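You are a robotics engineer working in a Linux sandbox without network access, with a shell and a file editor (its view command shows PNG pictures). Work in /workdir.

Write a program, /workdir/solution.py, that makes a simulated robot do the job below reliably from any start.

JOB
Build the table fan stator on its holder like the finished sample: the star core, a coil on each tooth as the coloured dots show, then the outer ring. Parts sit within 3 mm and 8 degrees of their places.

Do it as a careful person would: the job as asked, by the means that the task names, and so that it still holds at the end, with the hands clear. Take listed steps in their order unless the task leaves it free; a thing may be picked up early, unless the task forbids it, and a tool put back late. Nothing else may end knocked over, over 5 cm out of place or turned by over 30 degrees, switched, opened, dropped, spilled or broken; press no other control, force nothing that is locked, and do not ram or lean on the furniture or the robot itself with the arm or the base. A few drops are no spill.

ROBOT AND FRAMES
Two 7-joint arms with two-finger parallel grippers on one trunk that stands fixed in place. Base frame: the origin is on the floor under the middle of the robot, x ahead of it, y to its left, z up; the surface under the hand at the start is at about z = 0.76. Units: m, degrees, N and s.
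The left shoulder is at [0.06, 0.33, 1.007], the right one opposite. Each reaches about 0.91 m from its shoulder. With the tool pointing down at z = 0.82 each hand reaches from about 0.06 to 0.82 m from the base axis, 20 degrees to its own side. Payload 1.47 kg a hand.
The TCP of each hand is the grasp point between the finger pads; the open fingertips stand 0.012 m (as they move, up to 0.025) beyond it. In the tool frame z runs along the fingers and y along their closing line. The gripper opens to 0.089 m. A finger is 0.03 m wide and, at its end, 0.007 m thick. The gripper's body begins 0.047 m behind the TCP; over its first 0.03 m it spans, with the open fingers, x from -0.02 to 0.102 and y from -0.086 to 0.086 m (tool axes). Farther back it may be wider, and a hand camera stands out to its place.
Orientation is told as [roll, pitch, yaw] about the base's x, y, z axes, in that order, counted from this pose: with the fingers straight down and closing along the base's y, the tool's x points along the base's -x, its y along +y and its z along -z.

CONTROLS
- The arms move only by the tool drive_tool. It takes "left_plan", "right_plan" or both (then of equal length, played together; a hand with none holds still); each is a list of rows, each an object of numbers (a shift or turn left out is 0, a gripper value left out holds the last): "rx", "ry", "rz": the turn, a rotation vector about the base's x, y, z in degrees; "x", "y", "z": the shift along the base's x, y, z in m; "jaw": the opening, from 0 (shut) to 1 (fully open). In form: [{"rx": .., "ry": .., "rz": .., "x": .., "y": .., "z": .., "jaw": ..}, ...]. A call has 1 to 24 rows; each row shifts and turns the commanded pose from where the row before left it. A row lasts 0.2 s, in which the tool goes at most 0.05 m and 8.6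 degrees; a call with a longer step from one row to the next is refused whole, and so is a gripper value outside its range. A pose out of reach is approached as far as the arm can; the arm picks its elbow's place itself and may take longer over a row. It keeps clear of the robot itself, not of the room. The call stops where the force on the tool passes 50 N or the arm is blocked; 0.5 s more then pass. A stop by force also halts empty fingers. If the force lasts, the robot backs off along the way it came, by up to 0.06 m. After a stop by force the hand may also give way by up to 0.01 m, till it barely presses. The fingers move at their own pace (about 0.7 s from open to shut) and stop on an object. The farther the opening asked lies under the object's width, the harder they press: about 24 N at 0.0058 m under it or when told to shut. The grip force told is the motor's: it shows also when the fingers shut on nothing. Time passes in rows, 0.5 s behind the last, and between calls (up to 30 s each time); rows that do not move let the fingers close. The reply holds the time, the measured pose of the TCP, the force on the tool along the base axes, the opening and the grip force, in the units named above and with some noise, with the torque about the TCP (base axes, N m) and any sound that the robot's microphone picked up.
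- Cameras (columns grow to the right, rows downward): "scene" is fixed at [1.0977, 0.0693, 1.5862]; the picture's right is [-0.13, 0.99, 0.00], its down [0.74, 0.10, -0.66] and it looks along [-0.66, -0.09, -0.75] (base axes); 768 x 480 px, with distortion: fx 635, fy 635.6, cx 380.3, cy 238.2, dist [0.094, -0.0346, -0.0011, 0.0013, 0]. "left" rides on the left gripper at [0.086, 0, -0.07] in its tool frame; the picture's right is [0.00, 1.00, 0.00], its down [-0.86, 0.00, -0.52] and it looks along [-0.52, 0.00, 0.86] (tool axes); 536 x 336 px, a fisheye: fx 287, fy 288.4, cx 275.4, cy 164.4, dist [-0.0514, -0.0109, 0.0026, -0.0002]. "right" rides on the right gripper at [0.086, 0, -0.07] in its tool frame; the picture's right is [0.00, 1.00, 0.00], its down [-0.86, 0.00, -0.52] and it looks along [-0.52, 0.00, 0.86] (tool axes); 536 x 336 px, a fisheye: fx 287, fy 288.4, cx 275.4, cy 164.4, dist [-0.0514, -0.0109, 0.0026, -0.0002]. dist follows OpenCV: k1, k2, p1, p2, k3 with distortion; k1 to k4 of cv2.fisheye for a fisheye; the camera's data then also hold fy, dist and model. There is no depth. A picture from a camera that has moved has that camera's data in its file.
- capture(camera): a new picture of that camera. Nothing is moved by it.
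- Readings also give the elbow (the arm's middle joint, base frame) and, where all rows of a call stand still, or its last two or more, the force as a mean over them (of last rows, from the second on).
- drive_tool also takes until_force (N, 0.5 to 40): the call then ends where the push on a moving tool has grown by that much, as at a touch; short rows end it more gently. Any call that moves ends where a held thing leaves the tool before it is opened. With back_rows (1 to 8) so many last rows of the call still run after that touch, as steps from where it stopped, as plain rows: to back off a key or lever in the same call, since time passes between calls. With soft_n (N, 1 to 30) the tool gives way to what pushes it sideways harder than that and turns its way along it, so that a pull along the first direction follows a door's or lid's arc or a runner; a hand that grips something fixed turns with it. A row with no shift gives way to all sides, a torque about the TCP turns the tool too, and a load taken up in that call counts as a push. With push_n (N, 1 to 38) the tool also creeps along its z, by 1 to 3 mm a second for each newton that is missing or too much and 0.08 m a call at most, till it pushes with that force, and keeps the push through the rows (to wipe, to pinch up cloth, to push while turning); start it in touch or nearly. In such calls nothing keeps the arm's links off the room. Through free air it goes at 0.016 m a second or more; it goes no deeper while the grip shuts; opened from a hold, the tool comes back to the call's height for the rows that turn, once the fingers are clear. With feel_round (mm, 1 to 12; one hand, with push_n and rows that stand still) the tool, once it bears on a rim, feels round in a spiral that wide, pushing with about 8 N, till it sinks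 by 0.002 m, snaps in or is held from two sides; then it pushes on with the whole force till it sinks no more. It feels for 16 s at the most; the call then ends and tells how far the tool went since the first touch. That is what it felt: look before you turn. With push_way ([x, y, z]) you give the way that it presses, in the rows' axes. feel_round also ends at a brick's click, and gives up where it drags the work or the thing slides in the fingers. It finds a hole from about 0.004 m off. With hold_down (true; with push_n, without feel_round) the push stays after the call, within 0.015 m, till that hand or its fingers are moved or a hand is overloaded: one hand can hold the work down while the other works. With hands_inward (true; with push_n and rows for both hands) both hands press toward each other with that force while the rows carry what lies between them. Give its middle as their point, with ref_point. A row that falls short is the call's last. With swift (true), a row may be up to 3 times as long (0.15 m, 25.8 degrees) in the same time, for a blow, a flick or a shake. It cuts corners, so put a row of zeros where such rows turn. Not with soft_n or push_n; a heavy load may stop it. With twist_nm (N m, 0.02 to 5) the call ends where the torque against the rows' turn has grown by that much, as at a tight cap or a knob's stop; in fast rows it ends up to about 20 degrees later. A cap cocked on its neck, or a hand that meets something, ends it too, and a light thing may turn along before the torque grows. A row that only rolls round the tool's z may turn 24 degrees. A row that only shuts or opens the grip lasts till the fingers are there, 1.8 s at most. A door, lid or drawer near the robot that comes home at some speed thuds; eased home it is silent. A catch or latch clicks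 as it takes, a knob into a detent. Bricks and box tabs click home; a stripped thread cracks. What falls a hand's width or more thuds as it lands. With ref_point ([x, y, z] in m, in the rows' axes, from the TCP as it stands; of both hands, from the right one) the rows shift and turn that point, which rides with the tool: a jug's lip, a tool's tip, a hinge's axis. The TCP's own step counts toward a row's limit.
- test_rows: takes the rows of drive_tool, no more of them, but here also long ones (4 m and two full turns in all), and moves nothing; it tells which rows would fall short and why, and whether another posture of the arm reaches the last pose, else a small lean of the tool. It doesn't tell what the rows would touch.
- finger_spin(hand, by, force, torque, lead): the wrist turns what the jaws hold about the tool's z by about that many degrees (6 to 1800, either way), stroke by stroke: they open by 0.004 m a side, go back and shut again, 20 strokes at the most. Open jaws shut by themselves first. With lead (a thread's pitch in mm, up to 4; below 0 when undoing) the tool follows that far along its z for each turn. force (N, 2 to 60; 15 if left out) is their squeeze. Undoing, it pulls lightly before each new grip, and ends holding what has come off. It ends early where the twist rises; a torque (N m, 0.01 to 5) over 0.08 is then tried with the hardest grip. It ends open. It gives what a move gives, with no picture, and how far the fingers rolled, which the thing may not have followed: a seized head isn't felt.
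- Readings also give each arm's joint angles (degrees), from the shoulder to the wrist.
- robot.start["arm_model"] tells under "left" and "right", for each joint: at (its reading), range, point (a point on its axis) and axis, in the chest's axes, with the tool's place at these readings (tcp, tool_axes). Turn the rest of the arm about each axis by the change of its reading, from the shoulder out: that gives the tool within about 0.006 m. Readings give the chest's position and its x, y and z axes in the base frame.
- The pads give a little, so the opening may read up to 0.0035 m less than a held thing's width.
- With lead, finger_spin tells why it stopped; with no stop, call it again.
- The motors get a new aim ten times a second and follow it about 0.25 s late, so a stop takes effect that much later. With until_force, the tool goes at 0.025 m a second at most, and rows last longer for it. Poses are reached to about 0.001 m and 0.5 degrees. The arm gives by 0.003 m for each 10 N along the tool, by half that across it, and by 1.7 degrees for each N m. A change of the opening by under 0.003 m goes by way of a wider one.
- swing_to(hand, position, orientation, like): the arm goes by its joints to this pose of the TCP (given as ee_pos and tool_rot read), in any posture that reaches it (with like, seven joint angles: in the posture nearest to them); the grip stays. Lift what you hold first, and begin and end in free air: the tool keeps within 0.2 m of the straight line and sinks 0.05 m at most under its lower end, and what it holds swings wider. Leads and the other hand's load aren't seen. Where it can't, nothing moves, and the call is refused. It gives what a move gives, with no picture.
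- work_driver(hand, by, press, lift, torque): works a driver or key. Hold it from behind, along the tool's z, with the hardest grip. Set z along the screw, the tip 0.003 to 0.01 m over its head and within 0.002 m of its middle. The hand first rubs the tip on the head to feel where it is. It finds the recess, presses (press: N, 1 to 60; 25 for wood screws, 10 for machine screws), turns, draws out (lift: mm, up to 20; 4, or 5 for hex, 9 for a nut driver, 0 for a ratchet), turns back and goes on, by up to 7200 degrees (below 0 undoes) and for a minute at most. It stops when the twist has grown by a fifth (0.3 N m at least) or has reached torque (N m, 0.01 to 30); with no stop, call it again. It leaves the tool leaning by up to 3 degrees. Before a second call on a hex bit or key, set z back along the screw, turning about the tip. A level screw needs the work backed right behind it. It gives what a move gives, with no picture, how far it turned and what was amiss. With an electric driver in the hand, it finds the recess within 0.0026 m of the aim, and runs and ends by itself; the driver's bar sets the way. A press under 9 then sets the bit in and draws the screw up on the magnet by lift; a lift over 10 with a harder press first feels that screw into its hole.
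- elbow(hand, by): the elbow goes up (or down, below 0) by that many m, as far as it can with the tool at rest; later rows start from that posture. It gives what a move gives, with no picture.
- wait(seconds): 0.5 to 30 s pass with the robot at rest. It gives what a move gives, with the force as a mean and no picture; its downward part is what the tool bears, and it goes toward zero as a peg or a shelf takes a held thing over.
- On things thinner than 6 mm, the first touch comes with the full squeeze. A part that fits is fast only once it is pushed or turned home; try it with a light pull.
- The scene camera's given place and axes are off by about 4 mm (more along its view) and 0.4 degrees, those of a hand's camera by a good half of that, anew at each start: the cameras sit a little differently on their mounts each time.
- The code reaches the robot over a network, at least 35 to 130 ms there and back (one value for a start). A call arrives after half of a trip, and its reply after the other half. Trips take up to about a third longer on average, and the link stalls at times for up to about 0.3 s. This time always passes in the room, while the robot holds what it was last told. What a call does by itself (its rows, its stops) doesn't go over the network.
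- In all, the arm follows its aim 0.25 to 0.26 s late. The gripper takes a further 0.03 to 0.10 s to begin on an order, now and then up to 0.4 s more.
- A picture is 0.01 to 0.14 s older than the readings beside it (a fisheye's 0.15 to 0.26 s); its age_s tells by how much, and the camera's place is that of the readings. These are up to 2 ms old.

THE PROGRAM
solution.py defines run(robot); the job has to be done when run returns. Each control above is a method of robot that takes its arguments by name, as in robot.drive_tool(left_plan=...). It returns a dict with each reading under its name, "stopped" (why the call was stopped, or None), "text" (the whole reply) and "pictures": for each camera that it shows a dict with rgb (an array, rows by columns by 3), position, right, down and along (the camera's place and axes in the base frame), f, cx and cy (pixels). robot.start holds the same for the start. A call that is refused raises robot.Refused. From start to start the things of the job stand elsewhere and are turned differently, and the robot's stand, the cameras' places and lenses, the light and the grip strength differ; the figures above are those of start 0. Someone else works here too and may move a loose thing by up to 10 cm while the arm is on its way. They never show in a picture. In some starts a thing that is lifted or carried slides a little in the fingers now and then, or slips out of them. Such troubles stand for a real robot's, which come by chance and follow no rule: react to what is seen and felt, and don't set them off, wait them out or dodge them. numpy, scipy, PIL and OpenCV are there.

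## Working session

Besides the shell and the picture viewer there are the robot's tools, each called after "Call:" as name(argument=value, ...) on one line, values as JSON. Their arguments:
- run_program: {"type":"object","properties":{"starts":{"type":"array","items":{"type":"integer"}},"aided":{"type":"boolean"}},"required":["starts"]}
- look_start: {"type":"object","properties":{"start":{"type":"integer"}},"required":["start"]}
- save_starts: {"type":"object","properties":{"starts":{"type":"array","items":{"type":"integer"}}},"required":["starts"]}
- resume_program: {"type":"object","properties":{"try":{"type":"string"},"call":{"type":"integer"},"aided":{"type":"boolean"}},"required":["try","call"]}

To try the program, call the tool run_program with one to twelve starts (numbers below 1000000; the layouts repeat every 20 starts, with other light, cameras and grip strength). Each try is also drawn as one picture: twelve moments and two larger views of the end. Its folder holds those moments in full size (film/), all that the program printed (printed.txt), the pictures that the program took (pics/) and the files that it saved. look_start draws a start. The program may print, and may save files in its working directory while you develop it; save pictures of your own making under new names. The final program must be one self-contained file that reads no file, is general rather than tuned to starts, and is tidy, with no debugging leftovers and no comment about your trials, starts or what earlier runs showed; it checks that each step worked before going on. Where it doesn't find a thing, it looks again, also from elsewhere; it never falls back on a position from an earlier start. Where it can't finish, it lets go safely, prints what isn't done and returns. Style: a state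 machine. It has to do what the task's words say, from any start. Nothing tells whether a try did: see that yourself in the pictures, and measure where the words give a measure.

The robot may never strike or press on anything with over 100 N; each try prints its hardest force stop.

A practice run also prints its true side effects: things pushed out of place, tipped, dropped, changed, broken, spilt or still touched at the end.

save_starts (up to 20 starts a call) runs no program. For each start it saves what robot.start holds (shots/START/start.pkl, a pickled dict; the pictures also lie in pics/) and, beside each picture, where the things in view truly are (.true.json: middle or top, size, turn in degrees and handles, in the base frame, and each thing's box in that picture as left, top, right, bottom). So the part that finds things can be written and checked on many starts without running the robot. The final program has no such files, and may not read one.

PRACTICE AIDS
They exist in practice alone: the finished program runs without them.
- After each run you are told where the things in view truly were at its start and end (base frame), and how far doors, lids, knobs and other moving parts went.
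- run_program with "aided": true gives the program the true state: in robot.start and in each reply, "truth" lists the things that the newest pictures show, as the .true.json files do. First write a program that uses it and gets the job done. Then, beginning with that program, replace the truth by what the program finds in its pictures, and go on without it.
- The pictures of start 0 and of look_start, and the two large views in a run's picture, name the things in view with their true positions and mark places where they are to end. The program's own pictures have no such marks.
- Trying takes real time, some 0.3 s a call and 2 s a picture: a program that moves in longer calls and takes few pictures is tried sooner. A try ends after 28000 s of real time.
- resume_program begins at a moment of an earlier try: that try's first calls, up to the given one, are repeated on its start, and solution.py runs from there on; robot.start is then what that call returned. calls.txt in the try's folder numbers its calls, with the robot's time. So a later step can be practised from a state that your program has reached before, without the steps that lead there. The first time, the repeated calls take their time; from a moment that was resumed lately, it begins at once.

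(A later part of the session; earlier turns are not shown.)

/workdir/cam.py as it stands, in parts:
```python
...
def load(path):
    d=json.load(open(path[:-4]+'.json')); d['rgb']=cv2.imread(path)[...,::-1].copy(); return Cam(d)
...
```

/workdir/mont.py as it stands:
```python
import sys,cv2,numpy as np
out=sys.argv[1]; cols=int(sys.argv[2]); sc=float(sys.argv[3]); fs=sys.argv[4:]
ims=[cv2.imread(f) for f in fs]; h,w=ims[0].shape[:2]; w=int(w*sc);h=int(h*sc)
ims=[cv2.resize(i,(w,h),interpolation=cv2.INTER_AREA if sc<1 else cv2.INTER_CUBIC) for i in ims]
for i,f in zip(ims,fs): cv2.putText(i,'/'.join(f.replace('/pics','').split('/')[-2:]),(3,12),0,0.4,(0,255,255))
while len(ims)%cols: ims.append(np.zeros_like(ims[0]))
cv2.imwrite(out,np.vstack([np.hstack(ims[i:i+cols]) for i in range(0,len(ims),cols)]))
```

View /workdir/v/a.png

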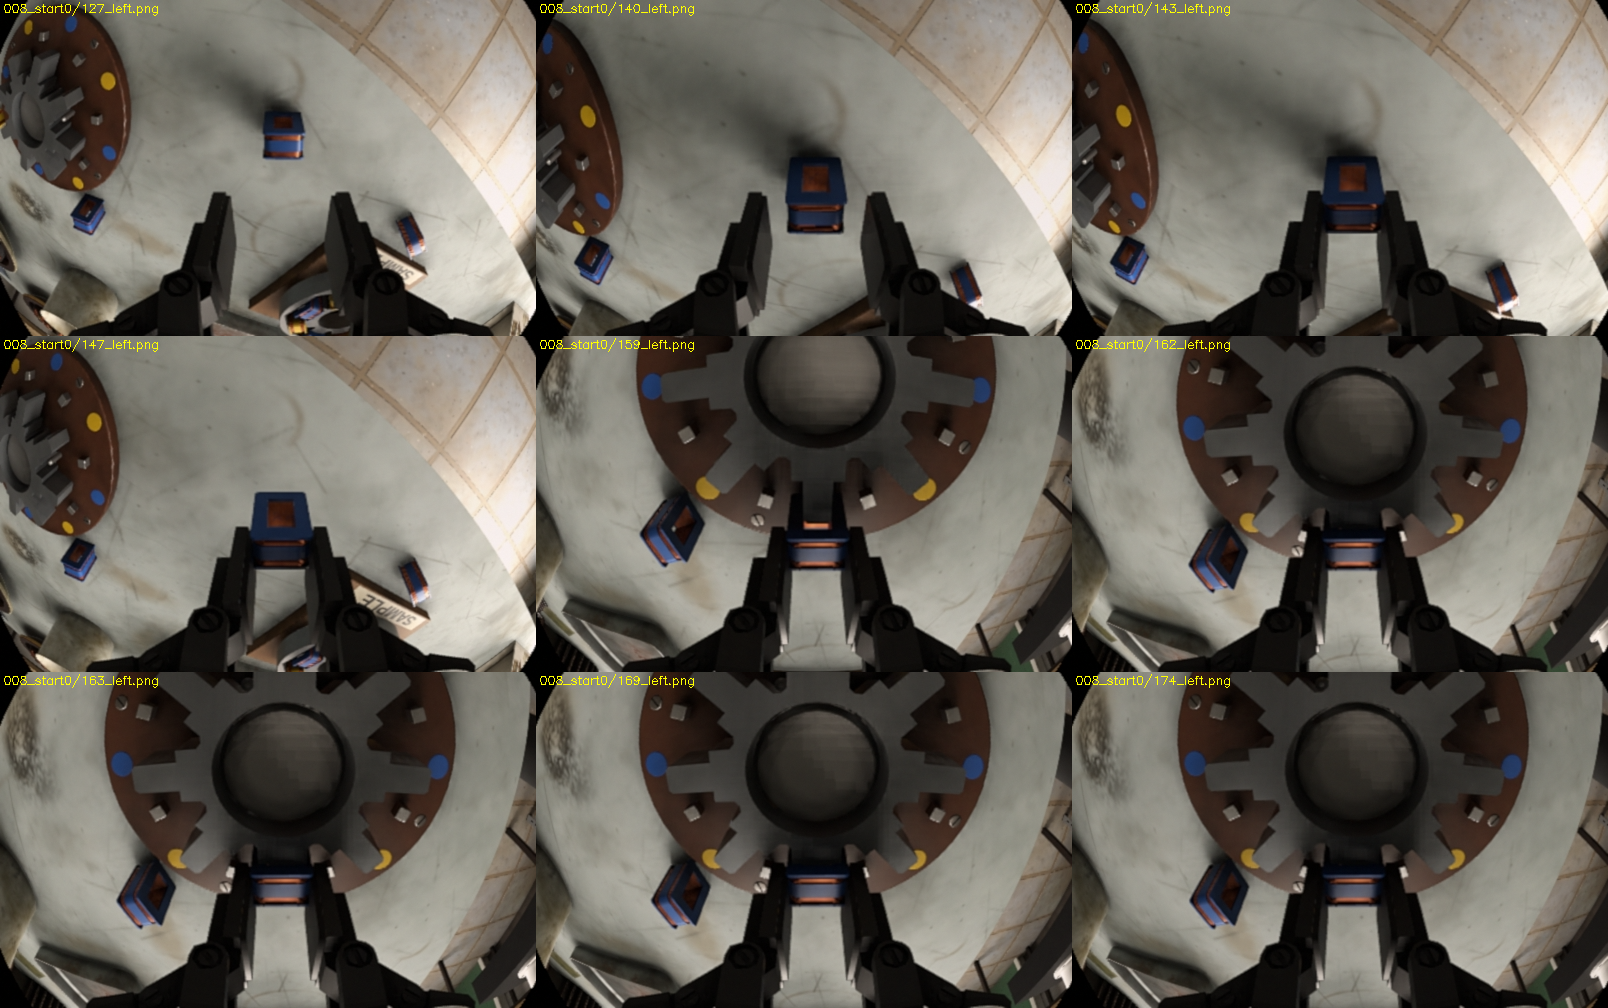

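View /workdir/v/b.png

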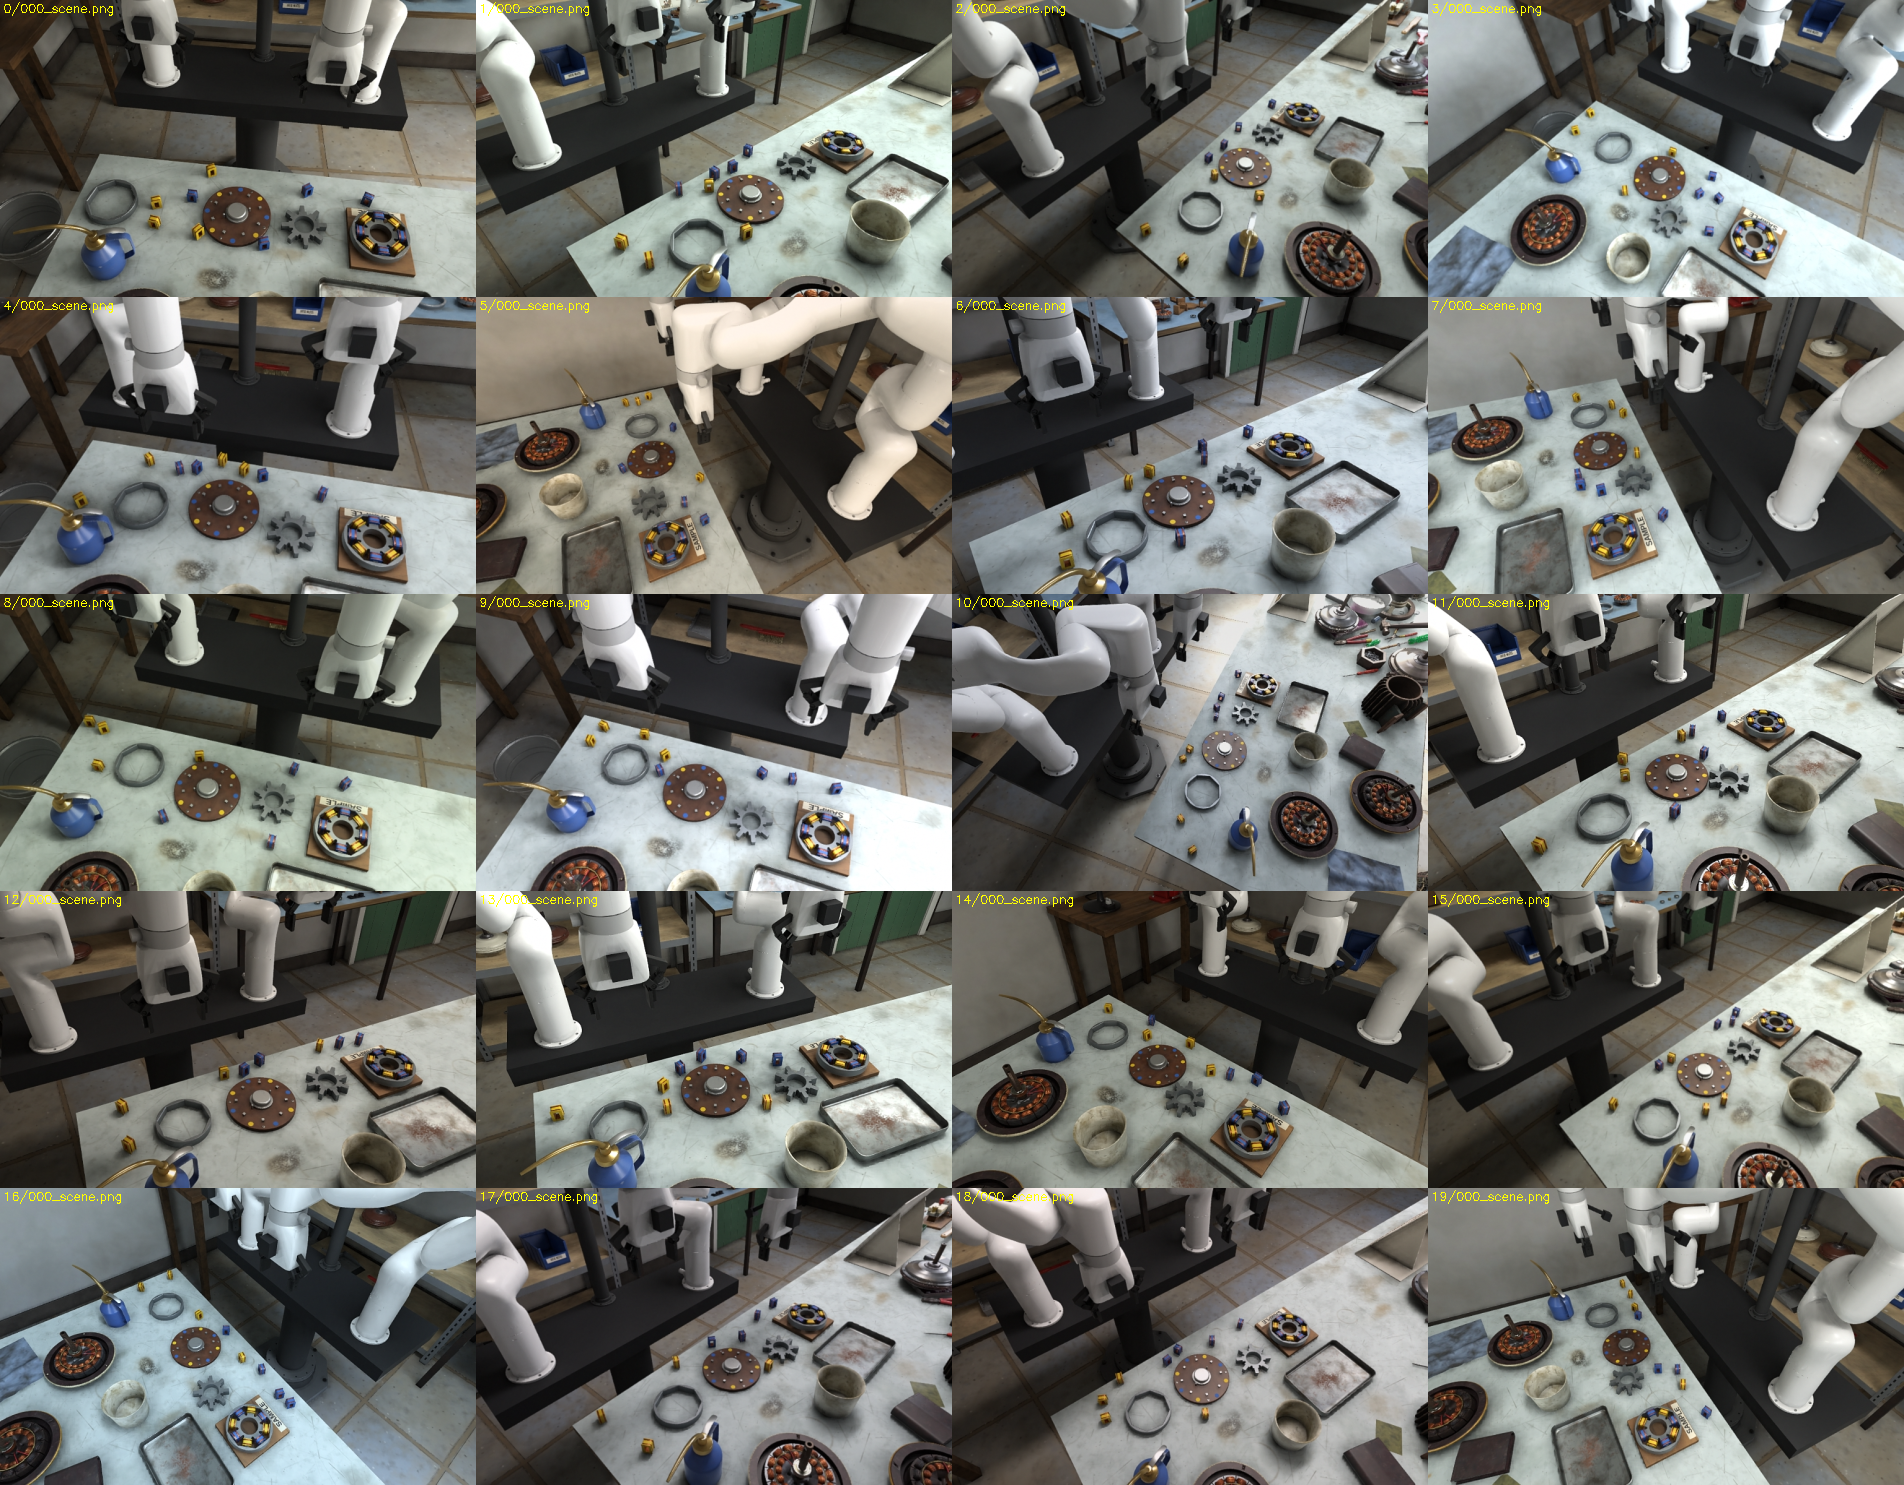

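```bash
cd /workdir && python3 - <<'E'
import pickle,json,numpy as np
s=pickle.load(open('shots/0/start.pkl','rb'))
print(s.keys())
print(json.dumps(s['arm_model']['left'])[:2500])
for i in range(20):
    T={}
    for c in ('scene','left','right'):
        for t in json.load(open(f'shots/{i}/pics/000_{c}.true.json'))['things']: T[(t['name'],tuple(t['centre']))]=t
    sm=[t for t in T.values() if 'sample' in t['name']][0]['centre']; H=np.array(sm[:2])-[0.034,0.325]
    s=pickle.load(open(f'shots/{i}/start.pkl','rb'))
    o=f"{i:2d} H={H.round(3)} "
    for t in T.values():
        if 'sample' in t['name']: continue
        d=(np.array(t['centre'][:2])-H)*1000
        o+=f"{t['name'].split()[-1][:4] if 'coil' not in t['name'] else t['name'][0]}({d[0]:.0f},{d[1]:.0f},{t['yaw']:.0f}) "
    print(o, s['left_ee_pos'],s['right_ee_pos'])
E
```

```text
dict_keys(['stopped', 'text', 'time_s', 'left_ee_pos', 'left_tool_rot', 'left_wrist_force', 'left_torque', 'left_width', 'left_gripper_force', 'left_joint angles', 'left_elbow', 'right_ee_pos', 'right_tool_rot', 'right_wrist_force', 'right_torque', 'right_width', 'right_gripper_force', 'right_joint angles', 'right_elbow', 'chest position', 'chest axes', 'pictures', 'arm_model'])
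{"at": [39.06, -15.51, -14.51, 124.23, -4.07, 70.86, -153.58], "range": [[-175.0, 175.0], [-116.0, 118.0], [-175.0, 175.0], [-3.0, 181.0], [-175.0, 175.0], [-95.0, 178.0], [-175.0, 175.0]], "point": [[0.06, 0.33, 0.0], [0.06, 0.33, 0.0], [-0.0008, 0.3794, 0.2823], [0.0455, 0.3587, 0.2959], [0.3605, 0.2086, 0.2566], [0.3605, 0.2086, 0.2566], [0.4285, 0.1748, 0.1596]], "axis": [[0.0, 0.0, -1.0], [0.6302, 0.7764, 0.0], [0.2077, -0.1686, -0.9636], [0.4226, 0.9038, -0.067], [-0.8462, 0.42, 0.3279], [0.4445, 0.8958, 0.0], [0.0001, 0.0, 1.0]], "slides": [false, false, false, false, false, false, false], "tcp": [0.4285, 0.1748, 0.0098], "tool_axes": [[-1.0, -0.0004, 0.0001], [-0.0004, 1.0, 0.0], [-0.0001, 0.0, -1.0]]}
 0 H=[ 0.581 -0.003] core(22,162,-83) b(81,74,-160) b(-24,-112,178) b(-79,169,36) b(-70,312,-23) y(-109,-80,-148) y(72,-78,52) y(6,-195,-159) y(60,-184,-7) ring(13,-305,-101) can(174,-287,110)  [0.4285, 0.1751, 1.0166] [0.4214, -0.191, 1.0772]
 1 H=[0.59 0.  ] core(-4,181,-102) b(-129,-121,60) b(-131,123,-73) b(-106,40,-8) b(-116,-15,95) y(2,-289,-114) y(-74,-309,118) y(-89,-57,146) y(77,-90,166) ring(30,-185,-81)  [0.3671, 0.1363, 1.086] [0.3687, -0.1315, 1.0791]
 2 H=[0.59 0.05] core(-19,180,-109) b(-105,-48,176) b(-114,142,119) b(-88,339,84) b(-102,34,-178) y(-49,-95,-126) y(-79,-358,-22) y(48,-359,170) y(94,-79,133) ring(-7,-216,-145) can(165,-290,110)  [0.3978, 0.2366, 1.0815] [0.4468, -0.1207, 1.0287]
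 3 H=[ 0.59 -0.05] core(102,103,-103) b(72,215,-153) b(-90,138,-162) b(-33,190,162) b(-15,135,-115) y(102,-57,133) y(12,-348,54) y(-99,-16,14) y(-80,-362,-97) ring(-9,-194,-53)  [0.3845, 0.0737, 1.0948] [0.3698, -0.2779, 1.0794]
 4 H=[0.44 0.05] core(40,159,108) b(-88,-134,-57) b(-106,73,-150) b(-99,-92,-113) b(-79,219,-111) y(-136,-35,-100) y(-100,-218,141) y(51,-327,-128) y(-116,25,-115) ring(33,-188,-95) can(165,-290,110) stat(310,-150,160) tub(260,90,90) cove(310,-150,160) tray(210,300,90)  [0.3822, 0.2614, 1.1134] [0.4616, -0.0367, 1.0265]
 5 H=[ 0.59 -0.05] core(49,174,-73) b(99,16,-157) b(-112,-114,-47) b(-50,215,168) b(-85,292,-81) y(-22,-320,-174) y(-71,-339,49) y(-125,147,-150) y(27,-330,-154) ring(-5,-173,-93) can(165,-290,110) tray(210,300,90) tub(260,90,90)  [0.4751, 0.1185, 1.0219] [0.4297, -0.3173, 1.02]
 6 H=[0.59 0.1 ] core(31,156,-42) b(98,-64,-112) b(-102,312,-75) b(-78,135,52) b(-122,163,-100) y(-78,-228,-87) y(-108,-69,-130) y(-113,-8,-61) y(17,-265,-15) ring(14,-160,-177) can(165,-290,110) stat(310,-150,160) tray(210,300,90) cove(310,-150,160)  [0.4668, 0.3272, 1.0519] [0.5196, -0.0833, 1.016]
 7 H=[ 0.49 -0.05] core(-61,159,173) b(81,89,176) b(-98,299,124) b(32,167,88) b(80,129,75) y(-111,-143,125) y(-86,-206,-166) y(-100,64,170) y(26,-294,131) ring(2,-179,-89) can(165,-290,110)  [0.3742, 0.115, 1.069] [0.398, -0.2359, 1.0988]
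 8 H=[ 0.54 -0.1 ] core(-8,164,-154) b(-109,195,75) b(-100,323,-128) b(97,-76,132) b(92,179,89) y(-83,-47,21) y(9,-284,-178) y(-115,-370,14) y(-104,-325,42) ring(-23,-187,-84) tray(210,300,90) can(165,-290,110)  [0.4389, 0.1467, 1.0429] [0.3756, -0.2702, 1.0772]
 9 H=[0.44 0.1 ] core(42,159,-116) b(-28,-107,137) b(-99,154,154) b(-109,341,-155) b(-105,232,-72) y(-125,-193,10) y(-76,-111,57) y(-60,-328,-82) y(-118,-316,169) ring(-23,-202,-91) can(165,-290,110) tray(210,300,90) stat(310,-150,160) tub(260,90,90) cove(310,-150,160)  [0.38, 0.3752, 1.086] [0.4628, -0.0031, 1.1102]
10 H=[ 0.59 -0.05] core(18,181,73) b(-95,160,58) b(-80,118,-173) b(-79,362,-53) b(-98,217,-98) y(-114,-55,84) y(-35,-296,-120) y(-119,-103,137) y(36,-363,147) ring(-7,-181,66)  [0.383, 0.0812, 1.0589] [0.4072, -0.2197, 1.0913]
11 H=[ 0.49 -0.05] core(104,84,-27) b(-90,280,-105) b(88,-88,13) b(-6,110,-163) b(-98,158,-140) y(-81,-104,-30) y(-135,-71,-60) y(-34,-361,116) y(-102,118,74) ring(-12,-215,157) can(165,-290,110)  [0.3774, 0.1046, 1.0818] [0.4037, -0.226, 1.0935]
12 H=[0.545 0.107] core(5,169,174) b(-133,52,116) b(-99,344,36) b(-114,-1,-161) b(-109,285,31) y(-119,228,-137) y(-4,-314,-57) y(-123,-52,-6) y(-116,-308,120) ring(-19,-192,4) can(160,-297,110) stat(305,-157,160) cove(305,-157,160)  [0.3499, 0.3029, 1.104] [0.5197, -0.0733, 1.0478]
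13 H=[0.44 0.  ] core(59,183,85) b(-112,5,38) b(-27,179,162) b(-88,-60,-74) b(-71,100,-69) y(-46,-114,-149) y(89,89,75) y(19,-124,85) y(-52,-350,-7) ring(25,-232,-88) can(165,-290,110) tray(210,300,90) stat(310,-150,160) tub(260,90,90) cove(310,-150,160)  [0.411, 0.2126, 1.0669] [0.4288, -0.175, 1.0461]
14 H=[ 0.64 -0.1 ] core(47,141,112) b(-84,348,-37) b(-123,251,175) b(-128,-150,-62) b(-93,186,104) y(-70,137,49) y(-122,21,-173) y(-65,-107,85) y(-80,-311,-150) ring(7,-208,-92)  [0.4292, 0.1732, 1.0509] [0.362, -0.1496, 1.0819]
15 H=[0.59 0.1 ] core(25,165,-88) b(-109,196,5) b(-110,-82,87) b(-85,248,-143) b(-106,297,-79) y(89,-96,-138) y(-93,-267,25) y(-105,-35,110) y(102,-35,32) ring(19,-207,-101)  [0.3833, 0.2595, 1.1134] [0.3783, -0.1009, 1.0963]
16 H=[0.59 0.05] core(54,173,-77) b(-101,294,-113) b(-114,10,50) b(-106,334,69) b(-113,201,158) y(-78,-105,97) y(-90,131,165) y(-100,-355,148) y(22,-355,-34) ring(-9,-215,6)  [0.4152, 0.2046, 1.0773] [0.3859, -0.0677, 1.0832]
17 H=[0.49 0.05] core(53,159,177) b(-96,237,-157) b(-111,33,143) b(-63,119,62) b(-102,333,169) y(-121,-100,-121) y(72,74,-172) y(-111,-343,-109) y(33,-314,123) ring(-6,-192,-19) tray(210,300,90) can(165,-290,110) tub(260,90,90)  [0.4168, 0.3003, 1.0124] [0.381, -0.0903, 1.1105]
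18 H=[ 0.589 -0.056] core(45,170,-76) b(-81,110,-124) b(-116,4,-68) b(-103,-45,8) b(-80,228,34) y(-48,-277,-17) y(-132,-190,-108) y(-100,-260,-29) y(98,-55,61) ring(1,-174,-103) can(166,-284,110)  [0.4175, 0.2, 1.0667] [0.423, -0.1882, 1.0231]
19 H=[ 0.44 -0.05] core(49,132,124) b(-107,170,-23) b(-92,-117,-142) b(-110,335,22) b(-54,140,66) y(-95,227,152) y(-109,-329,2) y(-114,-249,150) y(-98,-165,-158) ring(28,-186,-86) can(165,-290,110) stat(310,-150,160) cove(310,-150,160) tub(260,90,90)  [0.3889, 0.0467, 1.091] [0.4598, -0.3261, 1.0063]
```

```bash
cd /workdir && python3 mont.py v/a.png 4 0.85 shots/{0,3,5,8,10,14,16,19}/pics/000_{left,right}.png; cat runs/010_start0/solution.py | sed -n '/def run/,$p'; tail -30 runs/010_start0/printed.txt | cut -c1-260
```

```text
def run(robot):
    b=T(robot); b.verbose=False; rng=np.random.default_rng(3)
    for h,s in (('left',1),('right',-1)):
        S=np.array([0.06,0.33*s])
        az=lambda p: np.degrees(np.arctan2(p[1]-S[1],p[0]-S[0]))
        def home(rel):
            p=np.array([0.42,0.52*s,1.0]); y=az(p)+s*rel
            r=robot.swing_to(hand=h,position=list(p),orientation=[0,0,float((y+180)%360-180)],like=[float(-s*az(p)),0,0,110,0,70,rel-180]); b.last=r
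            b.cp[h]=b.pos(h); b.cR[h]=b.R(h); setattr(b,'y'+h,y)
            print('home',r[h+'_ee_pos'],r[h+'_tool_rot'],r[h+'_joint angles'],r['time_s'])
        home(90)
        for i in range(9):
            for p,rel in (([rng.uniform(0.31,0.5),s*rng.uniform(0.05,0.44),0.87],rng.uniform(20,340)),([0.59,0,0.87],rng.uniform(20,340))):
                p=np.array(p); b.go(h,p,az(p)+s*rel); l=b.last
                print(h,p.round(2),round(np.hypot(*(p[:2]-S)),2),'az',round(az(p)),'rel',round(rel),np.round((b.pos(h)-p)*1000).astype(int),np.round(l[h+'_joint angles']).astype(int),l[h+'_elbow'][2],'short' in l['text'],l['time_s'])
            if i%3==2:
                b.go(h,[0.42,0.52*s,1.0]); home(90)
home [0.4202, 0.5195, 1.0001] [0.0, -0.2, 117.8] [-22.5, -13.1, -4.7, 125.3, -1.3, 67.9, -88.8] 50.7
left [0.48 0.28 0.87] 0.42 az -7 rel 171 [ 0 -1  1] [-11  -1  18 135   1  45  -9] 1.301 False 52.9
left [0.59 0.   0.87] 0.62 az -32 rel 267 [-1  0 -1] [ 20  36  16  84 -11  62  94] 1.2149 False 55.3
left [0.32 0.33 0.87] 0.26 az -1 rel 140 [0 0 0] [ -1 -37   2 166   2  51 -42] 1.2733 False 58.3
left [0.59 0.   0.87] 0.62 az -32 rel 49 [2 0 0] [  20   37   15   83  -10   62 -125] 1.2122 False 61.9
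left [0.44 0.41 0.87] 0.38 az 13 rel 86 [ 1 -1  0] [ -7  -8  -6 143  -1  45 -93] 1.3025 False 64.9
left [0.59 0.   0.87] 0.62 az -32 rel 222 [ 0  0 -1] [26 35  7 84 -5 61 44] 1.215 False 68.0
home [0.4201, 0.5202, 1.0002] [0.0, 0.1, 117.7] [-22.4, -13.1, -5.0, 125.2, -1.1, 67.9, -89.1] 73.8
home [0.4196, -0.5199, 0.9992] [0.0, 0.2, -117.9] [-22.1, -13.3, -5.4, 125.5, -1.1, 67.7, -89.0] 76.7
right [ 0.37 -0.34  0.87] 0.31 az -2 rel 251 [0 0 2] [-30 -28  30 157  17  49  58] 1.291 False 80.8
right [0.59 0.   0.87] 0.62 az 32 rel 90 [ 1 -2  1] [  0  44  44  82 -32  67 -72] 1.1928 False 86.1
right [ 0.47 -0.31  0.87] 0.41 az 3 rel 238 [-1 -2  0] [-18  -4  21 138   2  46  57] 1.3025 False 91.1
right [0.59 0.   0.87] 0.62 az 32 rel 282 [ 2 -2  2] [ 12  38  27  83 -18  63 113] 1.2065 False 93.5
right [ 0.39 -0.35  0.87] 0.33 az -3 rel 301 [-2  2  2] [-16 -20  13 153   7  46 116] 1.301 False 96.1
right [0.59 0.   0.87] 0.62 az 32 rel 53 [1 1 2] [   6   41   37   82  -26   65 -112] 1.1992 False 104.1
home [0.4203, -0.5194, 0.9999] [0.0, -0.2, -117.9] [-21.6, -13.2, -5.5, 125.3, -1.6, 67.8, -88.4] 110.1
right [ 0.47 -0.2   0.87] 0.43 az 17 rel 173 [2 0 1] [ -6   1  23 133   0  46  -6] 1.3017 False 112.5
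right [0.59 0.   0.87] 0.62 az 32 rel 67 [ 1 -1  1] [  4  42  38  83 -27  65 -98] 1.1973 False 116.1
right [ 0.44 -0.16  0.87] 0.42 az 23 rel 299 [-2  1  1] [ 12  -2  12 137   1  45 119] 1.3027 False 123.0
right [0.59 0.   0.87] 0.62 az 32 rel 108 [2 1 1] [  8  40  33  82 -23  64 -59] 1.2023 False 128.4
right [ 0.42 -0.21  0.87] 0.38 az 19 rel 216 [1 2 1] [ -3 -10  22 144   5  45  33] 1.3045 False 132.0
right [0.59 0.   0.87] 0.62 az 32 rel 83 [0 1 0] [  6  41  36  83 -24  64 -84] 1.1996 False 136.2
home [0.4199, -0.5202, 0.9998] [0.0, -0.1, -117.9] [-23.1, -13.2, -4.3, 125.3, -1.2, 67.8, -88.9] 143.5
right [ 0.34 -0.34  0.87] 0.28 az -2 rel 261 [1 0 0] [-33 -33  32 160  22  51  64] 1.2774 False 147.6
right [0.59 0.   0.87] 0.62 az 32 rel 201 [1 0 0] [  0  44  45  82 -32  67  39] 1.1892 False 150.8
right [ 0.49 -0.13  0.87] 0.47 az 25 rel 292 [0 1 0] [-10   9  37 125  -7  48 118] 1.2921 False 153.8
right [0.59 0.   0.87] 0.62 az 32 rel 74 [0 0 0] [ -8  54  62  81 -48  74 -81] 1.1617 False 160.3
right [ 0.49 -0.29  0.87] 0.43 az 5 rel 214 [2 0 1] [-49   2  54 132  -3  46  36] 1.2981 False 164.9
right [0.59 0.   0.87] 0.62 az 32 rel 331 [ 2 -2 -1] [  7  40  34  83 -24  64 164] 1.2017 False 167.8
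home [0.4196, -0.5205, 0.9994] [0.3, 0.0, -118.1] [-20.3, -13.5, -7.0, 125.6, -1.7, 67.5, -88.3] 175.6
```

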